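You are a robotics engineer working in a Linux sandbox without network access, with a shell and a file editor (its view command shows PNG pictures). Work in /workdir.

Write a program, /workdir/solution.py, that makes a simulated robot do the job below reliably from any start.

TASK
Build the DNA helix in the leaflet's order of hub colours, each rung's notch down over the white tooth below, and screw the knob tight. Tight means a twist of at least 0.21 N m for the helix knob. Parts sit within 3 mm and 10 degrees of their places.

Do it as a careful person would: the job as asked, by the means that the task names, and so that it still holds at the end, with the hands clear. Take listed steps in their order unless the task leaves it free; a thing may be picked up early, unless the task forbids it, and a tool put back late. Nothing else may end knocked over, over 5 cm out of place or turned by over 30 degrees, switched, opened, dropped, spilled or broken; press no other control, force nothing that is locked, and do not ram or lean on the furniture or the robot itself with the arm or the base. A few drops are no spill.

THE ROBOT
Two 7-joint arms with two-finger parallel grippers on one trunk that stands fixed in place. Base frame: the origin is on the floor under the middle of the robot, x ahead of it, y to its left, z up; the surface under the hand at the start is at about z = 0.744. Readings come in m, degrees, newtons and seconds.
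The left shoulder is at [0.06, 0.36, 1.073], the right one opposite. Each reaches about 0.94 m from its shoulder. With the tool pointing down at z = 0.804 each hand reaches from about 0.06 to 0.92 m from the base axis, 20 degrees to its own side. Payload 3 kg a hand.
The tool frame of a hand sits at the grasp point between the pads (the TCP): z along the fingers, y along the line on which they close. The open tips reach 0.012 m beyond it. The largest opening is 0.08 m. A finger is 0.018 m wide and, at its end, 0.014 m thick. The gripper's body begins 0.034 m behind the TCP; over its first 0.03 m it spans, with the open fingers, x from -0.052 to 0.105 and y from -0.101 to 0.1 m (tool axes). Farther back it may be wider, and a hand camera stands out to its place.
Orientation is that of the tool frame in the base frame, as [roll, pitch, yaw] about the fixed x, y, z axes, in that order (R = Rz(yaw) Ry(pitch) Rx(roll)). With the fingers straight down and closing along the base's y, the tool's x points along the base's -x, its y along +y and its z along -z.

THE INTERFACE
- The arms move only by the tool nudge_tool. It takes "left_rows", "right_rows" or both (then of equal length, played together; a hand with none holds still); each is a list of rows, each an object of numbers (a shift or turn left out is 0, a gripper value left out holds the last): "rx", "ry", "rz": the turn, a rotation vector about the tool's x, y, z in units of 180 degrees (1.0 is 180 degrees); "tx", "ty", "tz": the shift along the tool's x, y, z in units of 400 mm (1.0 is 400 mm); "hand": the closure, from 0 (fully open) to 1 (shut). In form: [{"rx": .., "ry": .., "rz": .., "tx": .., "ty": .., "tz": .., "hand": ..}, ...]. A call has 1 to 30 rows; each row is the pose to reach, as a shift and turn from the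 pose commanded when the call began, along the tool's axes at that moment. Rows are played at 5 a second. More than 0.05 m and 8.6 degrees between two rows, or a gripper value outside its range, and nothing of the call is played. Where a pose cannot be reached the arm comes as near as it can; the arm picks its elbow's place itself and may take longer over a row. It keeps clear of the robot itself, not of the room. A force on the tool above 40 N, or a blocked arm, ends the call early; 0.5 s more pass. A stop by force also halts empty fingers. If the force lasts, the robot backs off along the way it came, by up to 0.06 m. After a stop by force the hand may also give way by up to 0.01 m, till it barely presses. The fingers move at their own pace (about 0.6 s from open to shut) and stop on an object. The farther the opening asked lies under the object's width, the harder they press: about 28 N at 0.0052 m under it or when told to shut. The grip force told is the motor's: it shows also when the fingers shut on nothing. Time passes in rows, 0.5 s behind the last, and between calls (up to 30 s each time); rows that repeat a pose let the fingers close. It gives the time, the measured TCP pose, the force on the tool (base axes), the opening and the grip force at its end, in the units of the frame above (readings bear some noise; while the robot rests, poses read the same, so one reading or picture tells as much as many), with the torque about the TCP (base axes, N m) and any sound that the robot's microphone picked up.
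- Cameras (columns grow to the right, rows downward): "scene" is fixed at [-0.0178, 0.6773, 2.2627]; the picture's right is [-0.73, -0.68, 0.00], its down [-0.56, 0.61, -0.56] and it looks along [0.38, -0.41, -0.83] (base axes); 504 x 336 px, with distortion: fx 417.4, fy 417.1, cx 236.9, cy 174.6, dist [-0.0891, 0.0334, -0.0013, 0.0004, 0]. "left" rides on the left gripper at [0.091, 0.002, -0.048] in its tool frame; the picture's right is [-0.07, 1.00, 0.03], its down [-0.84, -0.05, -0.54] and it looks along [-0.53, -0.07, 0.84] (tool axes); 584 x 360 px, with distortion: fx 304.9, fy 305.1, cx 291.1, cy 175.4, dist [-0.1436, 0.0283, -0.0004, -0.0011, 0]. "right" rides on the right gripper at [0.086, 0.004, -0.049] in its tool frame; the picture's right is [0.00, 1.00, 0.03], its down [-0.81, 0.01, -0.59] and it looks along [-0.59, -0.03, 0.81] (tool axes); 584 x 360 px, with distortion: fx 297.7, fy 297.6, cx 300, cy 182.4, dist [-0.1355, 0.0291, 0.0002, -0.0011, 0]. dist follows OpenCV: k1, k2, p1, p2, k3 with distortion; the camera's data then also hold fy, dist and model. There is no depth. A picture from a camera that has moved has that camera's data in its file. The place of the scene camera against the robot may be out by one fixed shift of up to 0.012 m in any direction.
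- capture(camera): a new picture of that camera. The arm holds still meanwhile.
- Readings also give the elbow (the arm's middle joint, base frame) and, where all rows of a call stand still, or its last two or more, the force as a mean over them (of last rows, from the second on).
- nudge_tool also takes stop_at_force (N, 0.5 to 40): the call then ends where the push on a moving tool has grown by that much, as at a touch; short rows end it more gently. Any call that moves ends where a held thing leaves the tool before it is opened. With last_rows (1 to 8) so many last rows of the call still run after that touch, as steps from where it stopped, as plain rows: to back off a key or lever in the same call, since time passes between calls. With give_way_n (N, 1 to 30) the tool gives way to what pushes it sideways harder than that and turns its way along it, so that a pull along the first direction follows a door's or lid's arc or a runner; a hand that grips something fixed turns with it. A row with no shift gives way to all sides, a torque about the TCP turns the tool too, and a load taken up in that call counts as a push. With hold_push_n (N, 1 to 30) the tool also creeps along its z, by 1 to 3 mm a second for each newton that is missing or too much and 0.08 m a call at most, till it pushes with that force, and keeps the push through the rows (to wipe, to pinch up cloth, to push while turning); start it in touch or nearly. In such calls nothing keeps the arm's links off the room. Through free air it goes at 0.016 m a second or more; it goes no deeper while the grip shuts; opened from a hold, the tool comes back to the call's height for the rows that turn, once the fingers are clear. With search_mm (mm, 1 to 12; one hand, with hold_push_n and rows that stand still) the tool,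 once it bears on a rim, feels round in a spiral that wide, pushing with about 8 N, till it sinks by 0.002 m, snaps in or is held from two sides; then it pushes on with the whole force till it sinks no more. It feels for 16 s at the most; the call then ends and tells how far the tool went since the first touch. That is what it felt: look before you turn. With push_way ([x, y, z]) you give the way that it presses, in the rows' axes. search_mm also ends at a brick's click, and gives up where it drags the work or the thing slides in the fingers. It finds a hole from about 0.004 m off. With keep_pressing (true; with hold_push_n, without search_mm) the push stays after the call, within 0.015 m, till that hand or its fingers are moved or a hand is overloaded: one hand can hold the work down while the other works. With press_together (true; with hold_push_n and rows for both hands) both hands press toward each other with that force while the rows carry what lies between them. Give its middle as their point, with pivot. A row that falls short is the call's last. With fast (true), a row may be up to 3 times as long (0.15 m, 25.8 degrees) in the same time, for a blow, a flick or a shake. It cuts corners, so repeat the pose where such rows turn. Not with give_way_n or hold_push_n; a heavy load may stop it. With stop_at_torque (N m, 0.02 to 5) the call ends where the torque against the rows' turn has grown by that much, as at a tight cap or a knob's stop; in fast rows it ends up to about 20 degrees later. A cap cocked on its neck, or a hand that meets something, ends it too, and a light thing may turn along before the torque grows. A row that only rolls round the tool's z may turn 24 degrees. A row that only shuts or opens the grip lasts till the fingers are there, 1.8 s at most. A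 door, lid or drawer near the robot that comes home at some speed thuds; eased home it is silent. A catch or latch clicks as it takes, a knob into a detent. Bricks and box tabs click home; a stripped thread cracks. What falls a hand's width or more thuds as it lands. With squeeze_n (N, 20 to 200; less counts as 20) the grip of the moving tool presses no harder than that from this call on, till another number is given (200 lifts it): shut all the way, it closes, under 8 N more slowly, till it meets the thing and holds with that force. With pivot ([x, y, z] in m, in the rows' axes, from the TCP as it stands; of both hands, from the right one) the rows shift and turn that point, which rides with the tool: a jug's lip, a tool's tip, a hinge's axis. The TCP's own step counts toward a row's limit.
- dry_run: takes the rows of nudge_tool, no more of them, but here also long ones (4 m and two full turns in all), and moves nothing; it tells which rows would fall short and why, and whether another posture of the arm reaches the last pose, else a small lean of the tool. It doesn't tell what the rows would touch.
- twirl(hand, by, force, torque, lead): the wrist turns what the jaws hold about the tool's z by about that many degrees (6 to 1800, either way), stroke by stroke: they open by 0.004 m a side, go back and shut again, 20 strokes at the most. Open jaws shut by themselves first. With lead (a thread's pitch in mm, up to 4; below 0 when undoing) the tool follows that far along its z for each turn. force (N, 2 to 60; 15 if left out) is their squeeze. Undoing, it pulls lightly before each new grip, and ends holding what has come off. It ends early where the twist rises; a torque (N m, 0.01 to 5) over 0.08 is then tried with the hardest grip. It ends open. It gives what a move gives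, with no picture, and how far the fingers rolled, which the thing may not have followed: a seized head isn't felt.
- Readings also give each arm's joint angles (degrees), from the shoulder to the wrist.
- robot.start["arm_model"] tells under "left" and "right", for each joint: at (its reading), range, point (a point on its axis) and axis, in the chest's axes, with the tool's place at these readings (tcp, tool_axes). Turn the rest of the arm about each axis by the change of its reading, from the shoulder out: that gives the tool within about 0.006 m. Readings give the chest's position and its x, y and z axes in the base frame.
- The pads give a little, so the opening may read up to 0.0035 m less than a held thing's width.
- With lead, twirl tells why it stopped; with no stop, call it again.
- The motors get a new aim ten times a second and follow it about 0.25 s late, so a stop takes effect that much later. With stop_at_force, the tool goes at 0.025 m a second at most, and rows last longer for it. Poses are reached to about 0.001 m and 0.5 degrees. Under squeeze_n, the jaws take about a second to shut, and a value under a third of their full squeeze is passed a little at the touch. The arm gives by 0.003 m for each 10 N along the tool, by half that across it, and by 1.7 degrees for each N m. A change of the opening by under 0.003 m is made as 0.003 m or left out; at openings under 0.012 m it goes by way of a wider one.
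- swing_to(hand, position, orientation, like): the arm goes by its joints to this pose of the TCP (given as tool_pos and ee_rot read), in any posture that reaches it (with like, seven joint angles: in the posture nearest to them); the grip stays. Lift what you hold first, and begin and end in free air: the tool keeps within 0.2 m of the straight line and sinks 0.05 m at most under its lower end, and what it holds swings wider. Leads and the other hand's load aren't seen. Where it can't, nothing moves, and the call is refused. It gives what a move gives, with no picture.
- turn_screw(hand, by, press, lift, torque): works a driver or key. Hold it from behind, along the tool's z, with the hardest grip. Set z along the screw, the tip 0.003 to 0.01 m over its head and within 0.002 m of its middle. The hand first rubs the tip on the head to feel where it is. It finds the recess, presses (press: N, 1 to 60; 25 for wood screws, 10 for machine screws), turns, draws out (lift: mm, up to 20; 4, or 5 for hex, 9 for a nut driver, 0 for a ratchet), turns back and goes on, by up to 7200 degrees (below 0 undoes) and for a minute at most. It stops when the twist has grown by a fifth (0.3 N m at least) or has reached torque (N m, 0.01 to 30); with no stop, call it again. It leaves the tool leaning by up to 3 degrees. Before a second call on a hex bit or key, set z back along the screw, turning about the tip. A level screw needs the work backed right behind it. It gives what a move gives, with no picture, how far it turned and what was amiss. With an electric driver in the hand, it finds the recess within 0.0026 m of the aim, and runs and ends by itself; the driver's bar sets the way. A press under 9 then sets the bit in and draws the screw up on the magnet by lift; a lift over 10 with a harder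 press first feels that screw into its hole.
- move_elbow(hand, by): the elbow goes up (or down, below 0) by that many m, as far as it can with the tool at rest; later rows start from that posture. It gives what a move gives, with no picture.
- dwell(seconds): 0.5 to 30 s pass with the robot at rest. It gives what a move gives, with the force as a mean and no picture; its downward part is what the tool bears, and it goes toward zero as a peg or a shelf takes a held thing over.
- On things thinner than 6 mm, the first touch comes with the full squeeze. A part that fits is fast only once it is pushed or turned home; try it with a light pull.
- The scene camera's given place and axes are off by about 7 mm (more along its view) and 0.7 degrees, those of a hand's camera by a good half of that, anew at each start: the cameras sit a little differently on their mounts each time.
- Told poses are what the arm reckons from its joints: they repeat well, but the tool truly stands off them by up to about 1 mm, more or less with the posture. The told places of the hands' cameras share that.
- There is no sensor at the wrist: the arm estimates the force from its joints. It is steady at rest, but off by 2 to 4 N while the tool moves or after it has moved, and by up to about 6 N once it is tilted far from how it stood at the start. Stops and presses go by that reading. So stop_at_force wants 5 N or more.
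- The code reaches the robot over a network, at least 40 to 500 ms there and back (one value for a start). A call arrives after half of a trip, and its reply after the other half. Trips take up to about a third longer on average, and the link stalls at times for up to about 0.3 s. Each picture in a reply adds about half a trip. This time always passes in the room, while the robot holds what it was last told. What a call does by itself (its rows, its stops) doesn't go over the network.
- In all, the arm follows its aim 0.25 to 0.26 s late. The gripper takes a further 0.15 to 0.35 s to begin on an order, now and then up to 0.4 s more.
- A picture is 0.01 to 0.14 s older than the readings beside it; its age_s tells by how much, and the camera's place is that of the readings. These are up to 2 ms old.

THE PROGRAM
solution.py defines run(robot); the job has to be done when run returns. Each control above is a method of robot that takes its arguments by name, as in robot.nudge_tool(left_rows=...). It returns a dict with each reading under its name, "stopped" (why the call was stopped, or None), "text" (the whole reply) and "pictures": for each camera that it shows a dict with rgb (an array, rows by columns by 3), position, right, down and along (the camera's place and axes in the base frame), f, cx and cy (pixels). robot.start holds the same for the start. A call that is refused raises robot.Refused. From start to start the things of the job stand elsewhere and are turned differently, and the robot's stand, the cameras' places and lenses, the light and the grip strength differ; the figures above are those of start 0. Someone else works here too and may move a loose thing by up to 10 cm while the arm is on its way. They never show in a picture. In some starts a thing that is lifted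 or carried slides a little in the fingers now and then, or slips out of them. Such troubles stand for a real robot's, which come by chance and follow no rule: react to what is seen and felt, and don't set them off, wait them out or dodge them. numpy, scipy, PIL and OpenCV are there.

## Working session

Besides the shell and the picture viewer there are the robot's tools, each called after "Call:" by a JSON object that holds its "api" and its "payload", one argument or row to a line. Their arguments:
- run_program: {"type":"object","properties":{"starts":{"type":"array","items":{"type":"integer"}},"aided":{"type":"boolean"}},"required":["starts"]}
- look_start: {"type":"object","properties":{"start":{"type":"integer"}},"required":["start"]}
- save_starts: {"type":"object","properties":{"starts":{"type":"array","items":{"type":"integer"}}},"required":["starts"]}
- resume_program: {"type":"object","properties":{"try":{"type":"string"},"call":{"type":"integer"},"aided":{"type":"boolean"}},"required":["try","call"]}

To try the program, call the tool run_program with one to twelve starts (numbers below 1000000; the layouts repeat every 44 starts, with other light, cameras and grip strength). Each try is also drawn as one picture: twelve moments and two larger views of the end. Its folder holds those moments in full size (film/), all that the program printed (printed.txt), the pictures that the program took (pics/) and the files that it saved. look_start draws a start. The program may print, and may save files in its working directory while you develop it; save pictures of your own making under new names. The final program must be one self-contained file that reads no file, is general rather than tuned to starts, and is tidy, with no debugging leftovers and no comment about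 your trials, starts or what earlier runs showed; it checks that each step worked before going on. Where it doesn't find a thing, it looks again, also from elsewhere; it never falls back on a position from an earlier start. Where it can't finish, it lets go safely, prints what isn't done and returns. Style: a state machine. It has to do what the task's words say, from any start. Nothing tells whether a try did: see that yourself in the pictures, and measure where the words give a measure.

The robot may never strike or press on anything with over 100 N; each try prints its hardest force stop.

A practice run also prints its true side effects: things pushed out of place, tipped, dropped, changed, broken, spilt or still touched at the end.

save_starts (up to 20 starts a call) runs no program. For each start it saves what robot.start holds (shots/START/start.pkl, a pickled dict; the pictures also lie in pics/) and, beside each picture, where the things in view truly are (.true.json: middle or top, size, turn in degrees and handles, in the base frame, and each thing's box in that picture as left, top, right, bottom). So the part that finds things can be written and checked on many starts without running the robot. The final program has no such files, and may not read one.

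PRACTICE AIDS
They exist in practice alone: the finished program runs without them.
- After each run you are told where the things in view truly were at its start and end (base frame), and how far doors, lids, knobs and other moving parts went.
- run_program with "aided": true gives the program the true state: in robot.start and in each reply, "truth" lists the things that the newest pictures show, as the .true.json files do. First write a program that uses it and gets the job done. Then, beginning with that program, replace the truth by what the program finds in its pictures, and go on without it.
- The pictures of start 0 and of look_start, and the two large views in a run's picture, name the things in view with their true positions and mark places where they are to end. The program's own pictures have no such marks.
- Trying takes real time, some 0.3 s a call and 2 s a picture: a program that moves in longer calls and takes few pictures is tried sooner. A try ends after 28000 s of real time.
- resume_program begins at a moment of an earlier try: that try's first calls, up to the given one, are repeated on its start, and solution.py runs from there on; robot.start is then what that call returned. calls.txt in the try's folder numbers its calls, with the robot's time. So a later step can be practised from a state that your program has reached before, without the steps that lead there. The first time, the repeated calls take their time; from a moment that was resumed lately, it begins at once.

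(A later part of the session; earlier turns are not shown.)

```bash
cd /workdir; cat src/p4_job.py
```

```text
# ---------------------------------------------------------------------------- moving about
ABOVE = 0.05
MARGINS = (0.0013, 0.0003, -0.001)


class Crew:
    """The two arms in the room: routes, viewpoints, picking up and putting down."""

    def __init__(self, robot):
        readings = dict(robot.start)
        self.arms = [Arm(robot, readings, side) for side in ("left", "right")]
        self.room = Room()
        self.missed_at, self.lost_at = [], None

    def other(self, arm):
        return self.arms[arm is self.arms[0]]

    def nearest_first(self, p):
        return sorted(self.arms, key=lambda arm: gap(arm.shoulder, p))

    def forward(self):
        """The bearing from the table's front edge to its back."""
        return bearing(self.room.sheet.R[:, 0]) if self.room.sheet else 0.0

    def bare_spots(self):
        """Places on the table in front of the leaflet, the best first: roomy, near the stand,
        within both arms' easy reach, and well off the table's edge."""
        stand = self.room.stand.p
        sheet = self.room.sheet or placed(stand + (0.32, 0.0, HEADER_HEIGHT))
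        spots = sheet(level_grid(np.array([-0.45, 0.0, -HEADER_HEIGHT]), 0.16, 0.28, 0.04))
        spots = [spot for spot in map(self.room.ground, spots.reshape(-1, 3))
                 if spot[2] == self.room.table]
        obstacles = self.room.obstacles()

        def merit(spot):
            room = obstacles.distance(np.array([spot, spot + UP * 0.01])).min()
            nearest, farthest = sorted(gap(spot, arm.shoulder) for arm in self.arms)
            edgewards = max(-sheet.inverse()(spot)[0] - 0.53, 0.0)
            return (4 * min(room, 0.1) - gap(spot, stand) - 6 * edgewards
                    - 3 * max(farthest - 0.68, 0.0) - max(0.5 - nearest, 0.0))

        return sorted(spots, key=merit, reverse=True)

    def route(self, arm, goal):
        """The cheapest free way to the goal by way of a few raised poses; None if there is none.
        With a load, height costs more. The wrist may pass straight only on an upright stretch."""
        obstacles, start, load = self.room.obstacles(), arm.aim, arm.load()
        ends = min(obstacles.clearance(arm, pose, arm.opening, load) for pose in (start, goal))
        wanted = min(0.015, ends - 0.001)
        apart = min(0.04, arm.apart(start, self.other(arm)) - 0.002)
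        spare = min(0.0, arm.spare_reach(start)) - 0.004
        front = self.room.stand.p - heading(self.forward()) * 0.22 if self.room.stand else goal.p
        vias = [start, goal, Pose(front, (start.yaw + goal.yaw) / 2, (start.tilt + goal.tilt) / 2)]
        for end in (start, goal):
            vias += [end.shifted(unit(arm.shoulder - end.p) * 0.12), replace(end, tilt=0.0)]
        nodes = [goal] + [via.at_height(self.room.table + height) for via in vias
                          for height in (0.07, 0.14, 0.25, 0.33)]

        def passable(pose):
            over_end = min(gap(pose.p, start.p), gap(pose.p, goal.p)) < 1e-6
            return (arm.reaches(pose, spare, -np.inf if over_end else EASY_BEND - 2.0)
                    and arm.apart(pose, self.other(arm)) >= apart
                    and obstacles.clearance(arm, pose, arm.opening, load) >= wanted)

        queue, done, serial = [(0.0, 0, 0.0, [start])], set(), count(1)
        while queue:
            _, _, cost, path = heappop(queue)
            here = path[-1]
            if here in done or len(path) > 1 and not all(map(passable, path[-2].towards(here, 0.015, 7))):
                continue
            if here is goal:
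                return path[1:]
            done.add(here)
            for node in nodes:
                height = (here.p[2] + node.p[2]) / 2 - self.room.table
                more = cost + 0.02 + np.linalg.norm(node.p - here.p) * (1 + 10 * height * arm.holds())
                heappush(queue, (more + np.linalg.norm(goal.p - node.p), next(serial), more,
                                 path + [node]))
        return None

    def follow_route(self, arm, goal, within):
        other = self.other(arm)
        path = self.route(arm, goal)
        if path is None and other.held is None and other.miss(self.parking(other)) > 0.02:
            back = self.route(other, self.parking(other))
            if back:
                other.move(*back, within=0.01)
                path = self.route(arm, goal)
        if path is None:
            raise Trouble(f"no free way for the {arm.side} hand")
        arm.move(*path, step=0.04 if arm.held is None else 0.025, within=within)

    def travel(self, arm, goal, within=0.004):
        other = self.other(arm)
        if other.held is None and arm.held is None and arm.apart(goal, other) < 0.08:
            self.park(other)
        try:
            self.follow_route(arm, goal, within)
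        except Stuck:
            self.untangle(arm)
            self.follow_route(arm, goal, within)
        arm.raise_elbow()

    def parking(self, arm):
        return Pose(np.array([0.38, 0.45 * arm.sign, self.room.table + 0.33]), 0.0)

    def park(self, arm):
        if arm.miss(self.parking(arm)) > 0.02:
            self.travel(arm, self.parking(arm), within=0.01)
        if arm.wound_up():
            self.untangle(arm)

    def untangle(self, arm):
        """Lifts the stiff arm from the shoulder till it is over everything, and swings it home."""
        parking, out = self.parking(arm), arm.aim.p - arm.shoulder
        lift = max(parking.p[2] - arm.aim.p[2], 0.0)
        swing = Rotation.from_rotvec(unit(np.cross(out, UP)) * 1.5 * lift / np.linalg.norm(out))
        high = Frame(swing.as_matrix() @ arm.aim.frame.R, arm.aim.p + UP * lift)
        self.follow_route(arm, Pose.of(high, arm.aim.yaw), within=0.06)
        arm.swing(parking)

    def vantages(self, arm, target, stances):
        """Yields those of the stances (distance, yaw, tilt) that the arm can take, as poses
        from which nothing stands before the target."""
        obstacles = self.room.obstacles()
        for distance, yaw, tilt in stances:
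            pose = arm.facing(target, distance, yaw, tilt)
            eye = pose.frame(arm.mount.p)
            sight = np.linspace(eye, target + unit(eye - target) * 0.09, 25)
            if (arm.reaches(pose, 0.01) and abs(eye[1] - self.room.stand.p[1]) < 0.52
                    and obstacles.clearance(arm, pose, OPEN) > 0.02
                    and obstacles.distance(sight).min() > 0.004):
                yield pose

    def look(self, arm, target, distances, turn=0.0, tilts=(0.0, 12.0, 25.0)):
        """Takes the camera to a good place, looking about this far round from straight out
        of the shoulder, and returns its shot; None if there is no such place."""
        yaw = bearing(target - arm.shoulder) + turn
        stances = [(distance, yaw + more, tilt) for more in (0, -20, 20) for distance in distances
                   for tilt in tilts]
        pose = next(self.vantages(arm, target, stances), None)
        if pose is None:
            return None
        self.travel(arm, pose)
        self.open_hand(arm)
        return arm.snap()

    def open_hand(self, arm):
        if arm.opening != OPEN:
            arm.spread(OPEN)

    def can_grip(self, arm, grip, thing, obstacles, margin=MARGINS[0]):
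        """Whether the hand can come straight down to this grip, and go up again. A pose that
        has failed is not tried twice."""
        pose = arm.unwound(grip.on(thing))
        tips = pose.p[2] - np.abs(pose.frame.R[2]) @ (0.009, 0.0, 0.012)
        other = self.other(arm)
        return (tips > self.room.table and arm.reaches(pose, 0.002)
                and all(pose.frame.offset(failed.frame) > 0.005 for failed in arm.failed_poses)
                and all(obstacles.clearance(arm, pose.shifted(UP * rise), grip.opening) > margin
                        for rise in (0.0, 0.012, 0.025, ABOVE))
                and arm.apart(pose, other, self.parking(other)) > 0.07)

    def still_there(self, arm, thing):
        """A last look before the grip. It cannot judge a rung that lies askew, nor a thing that
        it has missed before and that was then found in the same place."""
        if thing.roll or any(gap(thing.p, place) < 0.003 for place in self.missed_at):
            return True
        fit = fit_thing([arm.view()], parts_of(thing), placed(thing.p, thing.yaw),
                        flat_spread(0.003, 3.0))
        if fit.seen > 40 and (fit.support < 0.25 or gap(fit.frame.p, thing.p) > 0.005):
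            self.missed_at.append(thing.p)
            return False
        return True

    def pick_up(self, arm, grip, thing):
        """Grips the thing and lifts it. False if it is no longer where it was seen. The pose
        counts as failed until the fingers hold."""
        pose = arm.unwound(grip.on(thing))
        arm.failed_poses.append(pose)
        arm.spread(grip.opening)
        self.travel(arm, pose.shifted(UP * ABOVE), within=0.001)
        if not self.still_there(arm, thing):
            arm.failed_poses.pop()
            return False
        arm.move(pose.shifted(UP * 0.026), within=0.001)
        if arm.feel_to(pose) or arm.aim.p[2] - pose.p[2] < 0.0025:
            arm.spread(0.0)
            arm.held, arm.grip = thing, grip
        if not arm.holds():
            self.let_go(arm, grip.opening)
            return False
        arm.failed_poses.pop()
        self.room.remove(thing)
        arm.move(arm.aim.shifted(UP * ABOVE), step=0.012)
        self.check_hold(arm)
        return True

    def check_hold(self, arm):
        if not arm.holds():
            raise Trouble(f"the {arm.side} hand lost its load")

    def let_go(self, arm, opening):
        arm.spread(opening)
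        arm.held = arm.grip = None
        arm.move(arm.aim.shifted(UP * ABOVE), step=0.012)

    def can_lay(self, arm, grip, thing, obstacles):
        return (obstacles.around(thing).min() > 0.028
                and arm.reaches(arm.unwound(grip.on(thing)), 0.015)
                and self.can_grip(arm, grip, thing, obstacles))

    def put_down(self, arm, target):
        """Lays the held thing down as the target says."""
        pose = arm.unwound(arm.grip.on(target))
        self.travel(arm, pose.shifted(UP * ABOVE))
        self.check_hold(arm)
        arm.move(pose.shifted(UP * 0.015), step=0.012)
        arm.feel_to(pose, step=0.0015, force=6.0)
        self.let_go(arm, arm.grip.opening)
        self.room.add(target)

    def layings(self, arm, grip, thing, obstacles, spots=None):
        """Yields ways for the thing to lie on the bare table that suit this grip, the best first."""
        for spot, turn in product(self.bare_spots()[:spots], sorted(range(-125, 126, 25), key=abs)):
            target = replace(thing, p=spot, yaw=bearing(spot - arm.shoulder) + turn - grip.local.yaw)
            if self.can_lay(arm, grip, target, obstacles):
                yield target

    def slide_clear(self, thing):
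        """Draws a thing that no grip gets at a little way towards free room and the nearer arm,
        under a light press of the shut fingers."""
        arm, obstacles = self.nearest_first(thing.p)[0], self.room.obstacles(without=thing)

        def at(shift):
            return replace(thing, p=thing.p + shift)

        def merit(shift):
            room = np.minimum(obstacles.around(at(shift)), 0.025)
            return room.min() + room.mean() - 0.4 * max(gap(at(shift).p, arm.shoulder), 0.78)

        tightest = min(obstacles.around(thing).min(), cloud_of(thing)[0, 3]) - 0.0005
        shifts = [shift for shift in np.vstack([heading(YAWS[::4]) * way for way in (0.012, 0.03)])
                  if all(obstacles.around(at(shift * share)).min() > tightest
                         for share in (0.25, 0.5, 0.75, 1.0))]
        for shift, touch in product(sorted(shifts, key=merit, reverse=True)[:8], touches(thing)):
            if all(self.can_grip(arm, touch, way, obstacles) for way in (thing, at(shift))):
                pose = arm.unwound(touch.on(thing))
                arm.spread(0.0)
                self.travel(arm, pose.shifted(UP * ABOVE))
                arm.move(pose.shifted(UP * 0.012), step=0.012)
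                arm.feel_to(pose, step=0.0015, force=6.0)
                arm.play([arm.aim] * 5 + arm.aim.towards(arm.aim.shifted(shift), 0.002, 1.0),
                         hold_push_n=6.0, push_way=(-UP @ pose.frame.R).tolist())
                arm.resume()
                arm.move(arm.aim.shifted(UP * ABOVE), step=0.012)
                return

    def rise(self, arm):
        """Takes the hand straight up till it and its load are clear of everything. A load that
        has caught on something is let down again and left there."""
        obstacles, start = self.room.obstacles(), arm.aim
        for rise in np.arange(0.0, 0.3, 0.01):
            pose = start.shifted(UP * rise)
            if obstacles.clearance(arm, pose, arm.opening, arm.load()) > 0.012:
                break
        free = arm.feel_to(pose, step=0.005) and arm.reading("wrist_force")[2] > -9.0
        if arm.held and not free:
            arm.feel_to(start)
            self.let_go(arm, arm.grip.opening)

    def empty_hands(self):
        """Gets both hands clear, and lays what they hold on the table."""
        for arm in self.arms:
            arm.resume()
            if arm.held and not arm.holds():
                arm.spread(arm.grip.opening)
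                arm.held = arm.grip = None
                self.lost_at = arm.aim.p
            self.rise(arm)
        for arm in self.arms:
            if arm.held:
                self.park(self.other(arm))
                target = next(self.layings(arm, arm.grip, arm.held, self.room.obstacles()), None)
                if target is None:
                    raise Trouble("there is no free place on the table")
                self.put_down(arm, target)


# ---------------------------------------------------------------------------- the job
HOVER = 0.008
PROUD, ASKEW, SLACK = 0.0017, 3.5, 3.0
TRUST = 0.7
AIM_SHORT = 0.0005
TIGHT, SURELY_TIGHT = 0.21, 0.3
PATIENCE = 60
SEARCH = sorted(product(range(-4, 5), range(-2, 3)), key=lambda xy: xy[0] ** 2 + 3 * xy[1] ** 2)
CALIBRATION_STANCES = ((0.28, -70, -20.0), (0.28, -35, 15.0), (0.2, 0, -25.0), (0.26, 0, 22.0),
                       (0.2, 10, 0.0), (0.24, 45, -15.0), (0.2, 85, 5.0), (0.24, 120, -10.0))
Plan = namedtuple("Plan", "cost arm grip thing target")


class State(Enum):
    SURVEY = auto()
    CALIBRATE = auto()
    READ = auto()
    MEASURE_STAND = auto()
    FETCH = auto()
    DRAW_NEAR = auto()
    ALIGN = auto()
    THREAD = auto()
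    CHECK_RUNG = auto()
    RESEAT = auto()
    RUN_DOWN = auto()
    TIGHTEN = auto()
    CHECK_KNOB = auto()
    RECOVER = auto()
    GIVE_UP = auto()
    DONE = auto()


class Job(Crew):
    """One method for each state; each returns the next state."""

    def __init__(self, robot):
        super().__init__(robot)
        self.calibrated = self.stand_measured = self.stand_yaw_known = False
< truncated lines 330-715 >
...ch the nearer arm has to spare over the knob, if the stand is there."""
        arm = self.nearest_first(foot)[0]
        top = foot + SCREWING_GRIP.local.p + UP * (ROD_TOP + ABOVE)
        return arm.spare_reach(Pose(top, bearing(top - arm.shoulder)))

    def draw_near(self):
        """Takes a stand that is out of reach by its rod, and sets it a little nearer."""
        room, arm = self.room, self.nearest_first(self.room.stand.p)[0]
        outward, others = bearing(room.stand.p - arm.shoulder), Obstacles(room.loose_solids(), 0.0)
        feet = [room.stand.p - heading(outward + turn) * way
                for way in (0.04, 0.025, 0.012) for turn in range(-75, 76, 15)]
        foot = max((foot for foot in feet if others.distance(foot[None])[0] > BASE_RADIUS + 0.004),
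                   key=self.spare_over, default=None)
        poses = [pinch(room.stand.p, outward, tilt, max(ROD_TOP - 0.025, room.stack_top() + 0.004))
                 for tilt in (20.0, 30.0, 40.0)]
        pose = next((pose for pose in poses if arm.reaches(pose.shifted(UP * ABOVE), 0.01)), None)
        if foot is None or pose is None:
            raise Trouble("the stand is out of reach")
        self.park(self.other(arm))
        arm.spread(0.03)
        self.travel(arm, pose.shifted(UP * ABOVE), within=0.001)
        if arm.feel_to(pose) and abs(arm.spread(0.0) - 2 * ROD_RADIUS) < 0.0035:
            lifted = pose.shifted(UP * 0.014)
            arm.move(lifted, step=0.003, within=0.008)
            arm.feel_to(lifted.shifted(foot - room.stand.p))
            arm.feel_to(arm.aim.at_height(pose.p[2] - 0.004), step=0.001, force=30.0)
            room.stand.p, self.stand_measured = foot, False
        self.let_go(arm, 0.03)
        self.patience -= 8
        return State.SURVEY

    # ---- bringing a part down the rod
    def sight_rod(self, view):
        """The level direction across this view, and how far the rod shows off its place."""
        room = self.room
        across, offset = rod_offset(view, room.stand.p, self.goal.p[2] - room.table + 0.006)
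        if offset is None:
            self.stand_measured = False
            raise Trouble("the rod is not where it was")
        return across, offset

    def sight_held(self, view):
        """The held part's frame in the other hand's view, if it still sits well in the fingers."""
        placer = self.placer
        self.check_hold(placer)
        expected = placer.held_frame()
        fit = fit_thing([view], parts_of(placer.held), expected,
                        (0.004, 0.0002, 0.003, 0.3, 4.0, 0.3), placer.fingers(0.001))
        slide = expected.inverse() @ fit.frame
        if fit.support < 0.35 or np.abs(slide.p).max() > 0.004 or slide.R[2, 2] < np.cos(0.09):
            raise Trouble(f"the {placer.held.name} has slid in the fingers")
        return fit.frame

    def levelled(self, pose, held):
        """The pose, tilted about the hub so that a rung that has tipped in the fingers comes
        level. A cocked rung jams on the rod."""
        placer, sag = self.placer, np.degrees(held.R[:, 2] @ heading(pose.yaw))
        if abs(sag) < 1.6 or not self.goal.colour:
            return pose
        local = Pose.of(held.inverse() @ placer.tool(), placer.grip.local.yaw)
        placer.grip = replace(placer.grip, local=local)
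        hub = local.frame.inverse()(UP * HUB_HEIGHT / 2)
        level = replace(pose, tilt=max(pose.tilt + sag, THREADING_TILT - 2.5))
        return level.shifted(pose.frame(hub) - level.frame(hub))

    def align(self):
        """Brings the held part over the rod, going by both hands' cameras."""
        placer, watcher, goal = self.placer, self.other(self.placer), self.goal
        hover = self.hover(placer, placer.grip, goal)
        self.travel(placer, hover.shifted(UP * 0.02))
        placer.move(hover, step=0.01, within=0.001)
        self.check_hold(placer)
        posts = islice(self.watch_posts(placer, placer.grip, goal), 12)
        vantage = next((pose for _, pose in posts if self.route(watcher, pose)), None)
        if vantage is None:
            raise Trouble(f"the {watcher.side} hand gets no view of the rod")
        self.travel(watcher, vantage)
        shot = watcher.snap()
        held = self.sight_held(watcher.develop(shot))
        side, side_offset = self.sight_rod(watcher.develop(shot, placer.fingers(0.001)))
        load = moved(parts_of(placer.held), placer.held_frame())
        front, front_offset = self.sight_rod(placer.view(load))
        offset = np.linalg.solve(np.array([side, front, UP]), (side_offset, front_offset, 0.0))
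        self.room.stand.p += offset - np.clip(offset, -0.0012, 0.0012)
        entry = self.levelled(hover, held).shifted(
            TRUST * (goal.p + offset - held.p) - heading(hover.yaw) * AIM_SHORT * bool(goal.colour))
        self.entry = entry.at_height(self.hover(placer, placer.grip, goal).p[2])
        return State.THREAD

    def feel_in(self, start, depth, spacing, tries):
        """Takes the held part down by this depth, trying places round the start till it goes.
        The knob may meet its thread a little sooner."""
        placer = self.placer
        for step in SEARCH[:tries]:
            over = start.shifted(turned(start.yaw) @ (*step, 0.0) * spacing)
            placer.move(placer.aim.at_height(start.p[2]), over, step=0.005)
            self.check_hold(placer)
            if (placer.feel_to(over.shifted(-UP * depth), step=0.0012, force=6.0)
                    or not self.goal.colour and start.p[2] - placer.aim.p[2] > depth - 0.004):
                return True
        return False

    def thread(self):
        """Feels for the rod's tip with the held part, leads the part down, and lets go. A rung
        also has to pass the shoulder under the rod's thread."""
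        placer, goal = self.placer, self.goal
        if not self.feel_in(self.entry, HOVER + 0.007, 0.0015, 33):
            self.stand_measured = False
            raise Trouble(f"the {goal.name} did not go on to the rod")
        placer.move(self.levelled(placer.aim, self.sight_held(self.other(placer).view())))
        if goal.colour and self.feel_in(placer.aim.shifted(UP * (0.01 - THREAD_LENGTH)),
                                        0.008, 0.001, 11):
            sink = goal.p[2] - placer.held_frame().p[2]
            seated = replace(placer.aim, p=placer.tool().p + UP * sink)
            placer.feel_to(seated.shifted(UP * 0.008), step=0.005)
            placer.feel_to(seated, step=0.001, force=6.0)
            self.led_home = placer.holds() and placer.miss(seated) < 0.002
        placer.spread(placer.grip.opening)
        placer.held = placer.grip = None
        placer.move(placer.aim.backed_off(0.075), step=0.012, within=0.02)
        placer.resume()
        return State.CHECK_RUNG if goal.colour else State.CHECK_KNOB

    def check_rung(self):
        """Makes sure that the newest rung sits down over the tooth. One glance will do for a
        rung that was led all the way on to another one. A rung that stays askew after it was
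        turned shows where the tooth truly is."""
        room, goal = self.room, self.place_of(len(self.room.stack))
        glance, self.led_home, rung = self.led_home and room.stack, False, None
        if glance:
            self.open_hand(self.placer)
            fit = fit_threaded([self.placer.view()], goal, room.stand.p)
            if fit.support > 0.4 and fit.seen > 40 and fit.frame.p[2] - goal.p[2] < PROUD:
                rung = goal
        room.rod_taken = True
        rung = rung or find_threaded(self.views_of(goal.p), goal, room.stand.p)
        if rung is None:
            return self.not_on_rod(goal)
        turn = wrap(rung.yaw - goal.yaw)
        if rung.p[2] - goal.p[2] > PROUD or abs(turn) > (3 * ASKEW if self.misfit else ASKEW):
            self.misfit = rung
            return State.RESEAT
        room.stand.yaw += turn - np.clip(turn, -ASKEW, ASKEW)
        room.stack.append(goal)
        room.rod_taken = self.wary = False
        self.misfit, self.patience = None, PATIENCE
        return State.FETCH

    def not_on_rod(self, goal):
        """The stand may have been moved, so this is believed only right after a survey."""
        if self.came_from not in (State.SURVEY, State.MEASURE_STAND):
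            raise Trouble(f"the {goal.name} is not to be seen on the rod")
        self.room.rod_taken = False
        return State.FETCH

    def views_of(self, target):
        """Views of a point on the rod's axis from several sides."""
        shots = [(arm, self.look(arm, target, (0.2, 0.23, 0.26, 0.3), turn * arm.sign, tilts))
                 for arm in self.arms
                 for turn, tilts in ((40.0, (10, 20, 0)), (-15.0, (0, 10, 20)), (-70.0, (10, 20, 0)))]
        views = [arm.develop(shot) for arm, shot in shots if shot]
        if not views:
            raise Trouble("no camera gets a view of the stand")
        return views

    def reseat(self):
        """Turns a rung to its place with the fingers loosely round its bar; one that rides on
        the tooth goes to and fro, for its notch to find it. Lifting would jam it on the rod."""
        rung, goal = self.misfit, self.place_of(len(self.room.stack))
        print(f"The {rung.name} does not yet sit right.")
        turn = np.clip(wrap(goal.yaw - rung.yaw), -40.0, 40.0)
        turns = [turn + np.copysign(SLACK, turn)]
        if abs(turn) < 40.0 and rung.p[2] - goal.p[2] > PROUD:
            turns = [turn + 12, turn - 12, turn + SLACK]
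        ways = [rung]
        for yaw in rung.yaw + np.array(turns):
            steps = int(abs(yaw - ways[-1].yaw) / 1.5) + 2
            ways += [replace(rung, yaw=yaw) for yaw in np.linspace(ways[-1].yaw, yaw, steps)]
        for arm, grip in product(self.nearest_first(rung.p), THREADING_GRIPS):
            poses = [arm.unwound(grip.on(way)) for way in ways]
            if all(self.can_lead(arm, grip, way, 0.002) for way in ways[::4]):
                self.park(self.other(arm))
                arm.spread(grip.opening)
                self.travel(arm, poses[0].backed_off(0.075), within=0.001)
                if arm.feel_to(poses[0]):
                    arm.spread(0.016)
                    arm.play(poses, stop_at_force=12.0)
                    arm.spread(grip.opening)
                arm.move(arm.aim.backed_off(0.075), step=0.012)
                self.patience -= 8
                return State.CHECK_RUNG
        raise Trouble(f"no hand gets at the {rung.name}")

    # ---- the knob
    def take_knob(self, turn):
        """Brings the open fingers round the knob on the rod, with this much of the wrist's
        clockwise travel in hand beyond the middle, and feels that it is there."""
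        goal = self.place_of(RUNG_COUNT)
        arm = self.nearest_first(goal.p)[0]
        pose = arm.unwound(SCREWING_GRIP.on(goal)).shifted(UP * max(self.knob_gap, 0.0))
        pose = replace(pose, yaw=pose.yaw - arm.twist(pose) + turn)
        self.park(self.other(arm))
        arm.spread(SCREWING_GRIP.opening)
        self.travel(arm, pose.shifted(UP * ABOVE), within=0.001)
        there = arm.feel_to(pose) and abs(arm.spread(0.0) - SCREWING_GRIP.width) < 0.0035
        arm.spread(SCREWING_GRIP.opening)
        if not there:
            raise Trouble("the fingers do not get round the knob")
        return arm, pose

    def run_down(self):
        """Spins the knob down with a squeeze so light that the fingers slip once it sits."""
        arm, pose = self.take_knob(0.0)
        left = 360.0 * self.knob_gap / PITCH + 60.0
        while left > 45.0:
            arm.call("twirl", hand=arm.side, by=min(left, 1440.0), lead=1000 * PITCH, force=8)
            left -= max(arm.readings["fingers rolled"], 360.0)
        arm.resume()
        arm.spread(SCREWING_GRIP.opening)
        arm.move(arm.aim.shifted(UP * ABOVE), pose.shifted(UP * ABOVE))
        self.patience -= 5
        return State.CHECK_KNOB

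    def tighten(self):
        """One stroke with the full grip, pressing the stand on to the table. The twist is the
        wrist's torque over what it reads with open fingers, as a mean over four small turns."""
        arm, pose = self.take_knob(60.0)

        def stroke(**options):
            for _ in range(24):
                arm.play([replace(arm.aim, yaw=arm.aim.yaw - 5.0)] * 3, **options)
                yield arm.reading("torque")[2]

        idle = np.mean(list(stroke()))
        arm.move(pose, within=0.001)
        arm.spread(0.0)
        arm.play([arm.aim] * 8, hold_push_n=10.0)
        torques, twist = [], 0.0
        for torque in stroke(hold_push_n=10.0):
            torques.append(torque - idle)
            twist = max(twist, sum(torques[-4:]) / 4)
            slid_down = pose.p[2] - arm.tool().p[2] > 0.0045
            if twist >= SURELY_TIGHT or slid_down:
                break
        self.twists.append(twist)
        arm.spread(SCREWING_GRIP.opening)
        arm.resume()
        self.let_go(arm, OPEN)
        self.patience -= 3
        return State.CHECK_KNOB

    def check_knob(self):
        """Sees how far the knob stands over the top rung, and what it still needs. Weak fingers
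        slip before it is surely tight; then it has to prove tight in two strokes."""
        room, goal = self.room, self.place_of(RUNG_COUNT)
        room.rod_taken = True
        shots = [(arm, self.look(arm, goal.p, (0.22, 0.26, 0.3), turn, (35.0, 27.0, 20.0)))
                 for arm, turn in product(self.arms, (-25.0, 25.0))]
        views = [arm.develop(shot) for arm, shot in shots if shot]
        fits = [fit_outline(views, KNOB_PARTS, placed(goal.p + UP * lift),
                            (0.002, 0.002, 0.003, 0, 0, 0)) for lift in (0.0, 0.004, 0.008, 0.012)]
        fit = max(fits, key=lambda fit: fit.support)
        if fit.support < 0.4:
            return self.not_on_rod(goal)
        room.stand.p[:2] = fit.frame.p[:2]
        self.knob_gap = float(fit.frame.p[2] - goal.p[2])
        if self.knob_gap > PROUD:
            return State.RUN_DOWN
        twist = max(self.twists, default=0.0)
        if twist < SURELY_TIGHT and sum(stroke >= TIGHT for stroke in self.twists) < 2:
            return State.TIGHTEN
        for arm in self.arms:
            self.park(arm)
        print(f"The helix is built, and the knob took a twist of {twist:.2f} N m.")
        return State.DONE

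    # ---- when something has gone wrong
    def recover(self):
        self.wary = True
        self.empty_hands()
        for arm in self.arms:
            self.park(arm)
        return State.SURVEY

    def give_up(self):
        try:
            self.empty_hands()
            for arm in self.arms:
                self.park(arm)
        except Trouble as trouble:
            print(f"The hands are not clear: {trouble}")
        print(f"Not done: {RUNG_COUNT - len(self.room.stack)} rungs are still to be set, "
              "and the knob is not tight.")
        return State.DONE


def run(robot):
    Job(robot).run()
```

```bash
cd /workdir; sed -n 326,718p src/p4_job.py
```

```text
    def __init__(self, robot):
        super().__init__(robot)
        self.calibrated = self.stand_measured = self.stand_yaw_known = False
        self.led_home = self.wary = False
        self.order = self.placer = self.goal = self.entry = self.misfit = self.came_from = None
        self.survey_shots, self.looked_in_vain, self.twists = [], [], []
        self.knob_gap = 0.0
        self.patience = PATIENCE

    def run(self, state=State.SURVEY):
        """Each step uses up patience, a trouble more of it; each part that is set renews it."""
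        while state is not State.DONE:
            self.patience -= 1
            try:
                following = getattr(self, state.name.lower())()
            except (Trouble, ValueError, cv2.error) as trouble:
                print(f"{state.name}: {trouble}")
                self.patience -= 4
                following = State.DONE if state is State.GIVE_UP else State.RECOVER
            self.came_from, state = state, following
            if self.patience <= 0 and state is not State.DONE:
                state = State.GIVE_UP

    # ---- looking round
    def survey(self):
        room, self.survey_shots = self.room, []
        for x, spread, yaw in ((0.6, 0.235, 0.0), (0.52, 0.15, 25.0), (0.66, 0.2, -20.0)):
            for arm in self.arms:
                for step, tilt in ((-0.04, -18.0), (0.04, -3.0)):
                    place = np.array([x + step, arm.sign * spread - 0.065, room.table + 0.375])
                    self.travel(arm, Pose(place, yaw * arm.sign, tilt))
                    self.open_hand(arm)
                    self.survey_shots.append((arm, arm.snap()))
            if self.take_stock(self.survey_shots):
                break
        if room.stand is None or not room.rungs + room.stack:
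            raise Trouble("the kit is not to be seen")
        if not self.calibrated:
            return State.CALIBRATE
        if self.order is None:
            return State.READ
        if not self.stand_measured:
            return State.MEASURE_STAND
        return self.go_on()

    def go_on(self):
        """A part that is not on the table may be on the rod."""
        room = self.room
        if len(room.rungs) + len(room.stack) < RUNG_COUNT:
            return State.CHECK_RUNG
        if len(room.stack) == RUNG_COUNT and not room.knob:
            return State.CHECK_KNOB
        room.rod_taken = False
        return State.FETCH

    def take_stock(self, shots):
        """Finds all things in these shots, and tells whether nothing is missing."""
        room, patch = self.room, self.room.patch()
        for arm in self.arms:
            arm.cast *= colour_cast([arm.develop(shot) for taker, shot in shots if taker is arm],
                                    level_grid(patch[0], 0.25, 0.4, 0.005))
        stands = find_stands([arm.develop(shot) for arm, shot in shots], patch[0], 0.25, 0.42,
                             room.stack_parts())
        if not stands:
            return False
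        if room.stand is None or gap(stands[0], room.stand.p) > 0.005:
            room.stand = Thing(stands[0], room.stand.yaw if room.stand else 0.0)
            self.stand_measured = False
        views = [arm.develop(shot, room.screens()) for arm, shot in shots]
        room.trays = find_trays(views, *patch)
        room.rungs = []
        for rung in self.rungs_in(views, 0.5):
            if room.is_free(rung.p, 0.028):
                room.rungs.append(rung)
        if self.order:
            self.add_fallen_rungs(views)
        knobs = [] if room.rod_taken and len(room.stack) == RUNG_COUNT else self.knobs_in(views)
        room.knob = Thing(min(knobs, key=self.vain_looks)) if knobs else None
        if not self.calibrated:
            return len(room.rungs) >= RUNG_COUNT - 2 and len(room.trays) == 2
        knob = room.knob is not None and not self.vain_looks(room.knob.p)
        parts = len(room.rungs) + len(room.stack) + knob + room.rod_taken
        return parts == RUNG_COUNT + 1 and len(room.trays) == 2

    def rungs_in(self, views, support):
        """The sightings of rungs in these views, the closest first."""
        sightings = [(np.linalg.norm(rung.p - view.frame.p), rung) for view in views
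                     for rung in find_rungs(view, *self.room.patch(), self.room.ground, support)]
        return [rung for _, rung in sorted(sightings, key=lambda sighting: sighting[0])]

    def add_fallen_rungs(self, views):
        """A rung that is still missing may lie askew or on another one, and so fit badly."""
        room = self.room
        missing = Counter(self.order[len(room.stack) + room.rod_taken:])
        missing.subtract(rung.colour for rung in room.rungs)
        for support in (0.45, 0.3, 0.15):
            for rung in self.rungs_in(views, support) if +missing else []:
                if (missing[rung.colour] > 0 and room.near_kit(rung.p) and not self.vain_looks(rung.p)
                        and not any(map(rung.is_like, room.rungs))):
                    room.rungs.append(rung)
                    missing[rung.colour] -= 1

    def knobs_in(self, views):
        """The places near the kit where something like the knob shows, the likeliest first."""
        room = self.room
        middle, *halves = room.patch()
        return [room.ground(p) for p in find_knobs(views, middle + UP * TRAY_FLOOR / 2, *halves, 0.4)
                if room.is_free(p, 0.025) and room.near_kit(p)]

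    def vain_looks(self, place):
        """How often a close look has found nothing there."""
        return sum(gap(place, spot) < 0.02 for spot in self.looked_in_vain)

    def calibrate(self):
        """Feels the table's height, and finds how the cameras sit from views of the rungs."""
        room, shots = self.room, list(self.survey_shots)
        table = self.feel_table(self.nearest_first(room.stand.p)[0])
        for thing in [room.stand, *room.trays, *room.rungs]:
            thing.p[2] += table - room.table
        room.table = table
        for arm in self.arms:
            nearest = sorted(room.rungs, key=lambda rung: gap(rung.p, arm.shoulder))[:3]
            middle = np.mean([rung.p for rung in nearest], axis=0)
            shots += [(arm, self.look(arm, middle, (distance, distance + 0.05, distance + 0.1),
                                      turn * arm.sign, (tilt, tilt / 2)))
                      for distance, turn, tilt in CALIBRATION_STANCES]
        for _ in range(2):
            fixes = fit_mounts([
                (self.arms.index(arm), arm.develop(shot), rung) for arm, shot in shots if shot
                for rung in find_rungs(arm.develop(shot), *room.patch(), room.ground)])
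            if fixes is None:
                raise Trouble("the cameras' views do not agree")
            for arm, fix in zip(self.arms, fixes):
                arm.fix = arm.fix @ fix
        self.calibrated = True
        return State.SURVEY

    def feel_table(self, arm):
        spot = self.bare_spots()[0]
        pose = arm.unwound(Pose(spot + UP * 0.012, bearing(spot - arm.shoulder)))
        arm.spread(0.02)
        self.travel(arm, pose.shifted(UP * 0.04))
        for step in (0.002, 0.0006):
            if arm.feel_to(pose.shifted(-UP * 0.025), step, force=6.0):
                raise Trouble("the table is not to be felt")
            height = arm.tool().p[2] - 0.012
            arm.move(arm.aim.shifted(UP * 0.005))
        arm.move(pose.shifted(UP * 0.06))
        return height

    def read(self):
        room = self.room
        counts = Counter(rung.colour for rung in room.rungs)
        if counts.total() != RUNG_COUNT:
            raise Trouble(f"{counts.total()} rungs are to be seen")
        target = room.stand.p + (0.3, 0.0, HEADER_HEIGHT)
        votes = Counter()
        for attempt, arm in enumerate(np.repeat(self.nearest_first(target), 5)):
            turn = (0, 8, -8, 16, -16)[attempt % 5] - bearing(target - arm.shoulder)
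            nearest = 0.3 + 0.02 * (attempt % 3) if attempt else 0.42
            shot = self.look(arm, target, np.arange(nearest, 0.62, 0.025), turn + self.forward(),
                             (32.0, 26.0, 38.0))
            header = shot and find_header(arm.develop(shot), room.stand.p)
            if not header:
                continue
            target = header((0.0, -0.05, 0.0))
            reading = read_header(arm.develop(shot), header, counts)
            if reading:
                order, room.sheet = reading
                target = room.sheet((0.0, -0.05, 0.0))
                votes[order] += 1
                if 2 * votes[order] - votes.total() >= 2:
                    self.order = order
                    print("The leaflet's order:", ", ".join(order))
                    return State.SURVEY
        raise Trouble("the leaflet is not to be read")

    def measure_stand(self):
        """Finds the rod's place and the way that the topmost tooth points."""
        room, level = self.room, len(self.room.stack)
        views = self.views_of(room.seat(level))
        base = fit_outline(views, BASE_PARTS + room.stack_parts(), room.stand.frame,
                           flat_spread(0.004, 0.0), reaches=LONG_REACHES)
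        fit = fit_outline(views, BASE_PARTS + ROD_PARTS, base.frame, flat_spread(0.001, 0.0))
        if fit.support < 0.3:
            raise Trouble("the stand is not where it was")
        room.stand.p = fit.frame.p
        if level == RUNG_COUNT or self.stand_yaw_known and self.go_on() is State.CHECK_RUNG:
            yaw = room.stand.yaw
        elif level == 0:
            yaw = find_tooth(views, room.stand.p)
        else:
            top = find_threaded(views, self.place_of(level - 1), room.stand.p)
            yaw = top and top.yaw - TWIST * (level - 1)
        if yaw is None:
            raise Trouble("the topmost tooth is not to be seen")
        room.stand.yaw = yaw
        self.stand_measured = self.stand_yaw_known = True
        return self.go_on()

    def close_views(self, place, turns, tilts):
        """Yields the nearer hand's views of the place from these sides."""
        arm = self.nearest_first(place)[0]
        for turn in turns:
            shot = self.look(arm, place, (0.2, 0.24, 0.28, 0.33), turn * arm.sign, tilts)
            if shot:
                yield arm.develop(shot, self.room.screens())

    def look_down(self, place):
        """A steep, close view, which brings the rungs and trays there up to date."""
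        room = self.room
        view = next(self.close_views(place, (0.0, 60.0, -60.0), (-8.0, 5.0, 18.0)), None)
        if view is None:
            raise Trouble(f"no camera gets a view of {place.round(3)}")
        for tray in room.trays:
            fit = fit_outline([view], TRAY_PARTS, tray.frame, flat_spread(0.003, 1.0))
            if fit.seen > 60 and fit.support > 0.35:
                tray.p, tray.yaw = fit.frame.p, upright(fit.frame).yaw
        seen = find_rungs(view, place, 0.13, 0.13, room.ground)
        room.rungs = seen + [old for old in room.rungs if not any(map(old.is_like, seen))]
        if len(room.rungs) + len(room.stack) > RUNG_COUNT:
            raise Trouble("a rung has been moved")
        return view

    def look_round(self, place):
        return list(self.close_views(place, (-65.0, 0.0, 65.0), (22.0, 12.0, 0.0)))

    def look_at_rung(self, sought):
        """The rung as a close look finds it. One view will do if it plainly lies flat, face up."""
        room, view = self.room, self.look_down(sought.p)
        listed = min((rung for rung in room.rungs if rung.colour == sought.colour),
                     key=lambda rung: gap(rung.p, sought.p))
        plain = listed is not sought and not sought.roll and gap(listed.p, sought.p) < 0.01
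        if plain and not self.wary and lettering([view], listed) > 0:
            return listed
        support, rung = rung_as_it_lies([view, *self.look_round(sought.p)], listed)
        if support < 0.4:
            self.looked_in_vain.append(sought.p)
            raise Trouble(f"the {sought.name} is not where it was")
        flat = Thing(room.ground(rung.p), rung.yaw, rung.colour)
        if abs(rung.roll) < 15.0 and abs(rung.lean) < 3.0 and rung.middle[2] < flat.middle[2] + 0.002:
            rung = flat
        room.remove(listed)
        room.add(rung)
        return rung

    def look_at_knob(self, sought):
        """The knob as a close look finds it."""
        room, views = self.room, self.look_round(sought.p)
        self.look_down(sought.p)
        for place in views and find_knobs(views, sought.p, 0.04, 0.04, 0.0):
            support, knob = knob_as_it_lies(views, room.ground(place))
            if support > 0.5 and room.is_free(knob.p, 0.02):
                room.knob = knob
                return knob
        self.looked_in_vain.append(sought.p)
        raise Trouble("the knob is not where it was")

    # ---- fetching
    def place_of(self, level):
        """The part of this level as it is to sit on the stand."""
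        colour = self.order[level] if level < RUNG_COUNT else ""
        return Thing(self.room.seat(level), self.room.stand.yaw + TWIST * level, colour)

    def hover(self, arm, grip, goal):
        """The pose that has the goal's part just over the rod's tip."""
        rise = self.room.table + ROD_TOP + HOVER - goal.p[2]
        return arm.unwound(grip.on(goal)).shifted(UP * rise)

    def can_lead(self, arm, grip, goal, margin):
        """Whether the hand can go with this grip all the way along the rod."""
        obstacles = self.room.obstacles(without=self.room.stand)
        seated = arm.unwound(grip.on(goal))
        return all(arm.reaches(pose, margin, LEAST_BEND)
                   and obstacles.clearance(arm, pose, grip.opening) > margin
                   for pose in (seated, *seated.towards(self.hover(arm, grip, goal), 0.02, 90.0)))

    def placing_cost(self, arm, grip, goal):
        if not self.can_lead(arm, grip, goal, 0.003):
            return np.inf
        seated = arm.unwound(grip.on(goal))
        watching, _ = next(self.watch_posts(arm, grip, goal), (np.inf, None))
        return (abs(arm.twist(seated)) / 200 + 5 * max(0.06 - arm.spare_reach(seated), 0.0)
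                + max(EASY_BEND - arm.bend(seated), 0.0) / 10 + watching)

    def placings(self, goal):
        """The (arm, grip) pairs that can bring the goal's part down the rod, the best first."""
        options = sorted(((min(self.placing_cost(arm, grip, way) for way in goal.turnings()), arm, grip)
                          for arm in self.arms
                          for grip in (THREADING_GRIPS if goal.colour else [SCREWING_GRIP])),
                         key=lambda option: option[0])
        return [(arm, grip) for cost, arm, grip in options if cost < min(options[0][0] + 0.5, 10)]

    def watch_posts(self, placer, grip, goal):
        """Yields (cost, pose) for the other hand to see the held part and the rod from the side."""
        watcher, hub = self.other(placer), self.room.stand.p + UP * (ROD_TOP + HOVER + 0.008)
        hover, seated = self.hover(placer, grip, goal), placer.unwound(grip.on(goal))
        hand = hand_cloud(grip.width)
        spots = hover.frame(hand[:, :3])

        def cost(stance):
            distance, yaw, tilt = stance
            return abs(abs(yaw - hover.yaw) - 90) / 60 + 5 * (distance - 0.28) + abs(tilt - 32) / 60

        yaws = hover.yaw + np.outer((-1, 1), np.arange(45, 151, 15)).ravel()
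        stances = product((0.28, 0.32, 0.37, 0.43, 0.5), yaws, (32.0, 42.0, 52.0, 22.0))
        for stance in sorted(stances, key=cost):
            pose = watcher.facing(hub - UP * 0.03, *stance)
            eye = pose.frame(watcher.mount.p)
            sight = np.linspace(eye, hub + unit(eye - hub) * HUB_RADIUS, 40)
            if (watcher.reaches(pose, 0.01)
                    and min(watcher.apart(pose, placer, held) for held in (hover, seated)) > 0.05
                    and np.min(np.linalg.norm(sight[:, None] - spots, axis=2) - hand[:, 3]) > 0.004
                    and next(self.vantages(watcher, hub - UP * 0.03, [stance]), None)):
                yield cost(stance), pose

    def plan_fetch(self, thing, placings, room):
        """How to take the thing: straight to the rod if a placing hand can grip it as it lies,
        else to a place on the table where one can. None if it is out of reach."""
        obstacles, emptied = room.obstacles(), room.obstacles(without=thing)
        level = thing.tipped(0.0).around(thing.middle) if thing.colour else thing.tipped(0.0)

        def ways(arm, grip, margin=MARGINS[0]):
            free = [way for way in (level if thing.fallen else thing).turnings()
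                    if self.can_grip(arm, grip, way, obstacles, margin)]
            return sorted(free, key=lambda way: abs(arm.twist(arm.unwound(grip.on(way)))))

        for arm, grip in [] if thing.lean or thing.roll else placings:
            for way in ways(arm, grip):
                return Plan(-1.0, arm, grip, way, None)
        targets = list(islice(self.layings(*placings[0], level, emptied), 70))
        for margin, grip, arm in product(MARGINS, carrying_grips(bool(thing.colour)),
                                         self.nearest_first(thing.p)):
            for way, target in product(ways(arm, grip, margin)[:1], targets):
                for turned_target in target.turnings():
                    if self.can_lay(arm, grip, turned_target, emptied):
                        return Plan(grip.cost + 10 * MARGINS.index(margin), arm, grip, way,
                                    turned_target)
        return None

    def plan_righting(self, thing):
        """How to take a fallen thing and set it down as near to upright as the hand can turn it."""
        emptied = self.room.obstacles(without=thing)
        holds = [(arm, grip, way) for tilt, arm, way
                 in product(RIGHTING_TILTS, self.nearest_first(thing.p), thing.turnings())
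                 for grip in righting_grips(way, tilt) if self.can_grip(arm, grip, way, emptied)]
        for angle, (arm, grip, way) in product(np.arange(0.0, abs(thing.fallen) + 10, 10.0), holds):
            tipped = way.tipped(np.copysign(angle, way.fallen))
            if min(RIGHTING_TILTS) <= grip.on(tipped).tilt <= max(RIGHTING_TILTS):
                for target in self.layings(arm, grip, tipped, emptied, spots=6):
                    return Plan(0.0, arm, grip, way, target)
        return None

    def can_wait(self, thing, placings):
        """Low for a thing that is easy to take now, or that the growing stack will shut in."""
        later = replace(self.room, stack=[thing] * RUNG_COUNT)
        plans = [self.plan_fetch(thing, placings, room) for room in (self.room, later)]
        cost_now, cost_later = (plan.cost if plan else 40.0 for plan in plans)
        return cost_now - 0.5 * cost_later

    def fetch(self):
        room, goal = self.room, self.place_of(len(self.room.stack))
        placings = self.placings(goal)
        if not placings or self.spare_over(room.stand.p) < 0.0:
            return State.DRAW_NEAR
        things = [thing for thing in (*room.rungs, room.knob) if thing and thing.colour == goal.colour]
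        if not things:
            raise Trouble(f"no {goal.name} is to be seen")
        if self.lost_at is None:
            thing = min(things, key=lambda thing: self.can_wait(thing, placings))
        else:
            thing, self.lost_at = min(things, key=lambda thing: gap(thing.p, self.lost_at)), None
        thing = self.look_at_rung(thing) if thing.colour else self.look_at_knob(thing)
        plan = thing.fallen and self.plan_righting(thing) or self.plan_fetch(thing, placings, room)
        if plan is None:
            self.slide_clear(thing)
            raise Trouble(f"the {goal.name} could not be gripped where it lay")
        self.park(self.other(plan.arm))
        if not self.pick_up(plan.arm, plan.grip, plan.thing):
            raise Trouble(f"the {goal.name} did not come into the hand")
        if plan.target:
            self.put_down(plan.arm, plan.target)
            return State.FETCH
        self.placer = plan.arm
        self.goal = min(goal.turnings(), key=lambda way: self.placing_cost(plan.arm, plan.grip, way))
        return State.ALIGN

    def spare_over(self, foot):
        """How much reach the nearer arm has to spare over the knob, if the stand is there."""
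        arm = self.nearest_first(foot)[0]
        top = foot + SCREWING_GRIP.local.p + UP * (ROD_TOP + ABOVE)
        return arm.spare_reach(Pose(top, bearing(top - arm.shoulder)))
```

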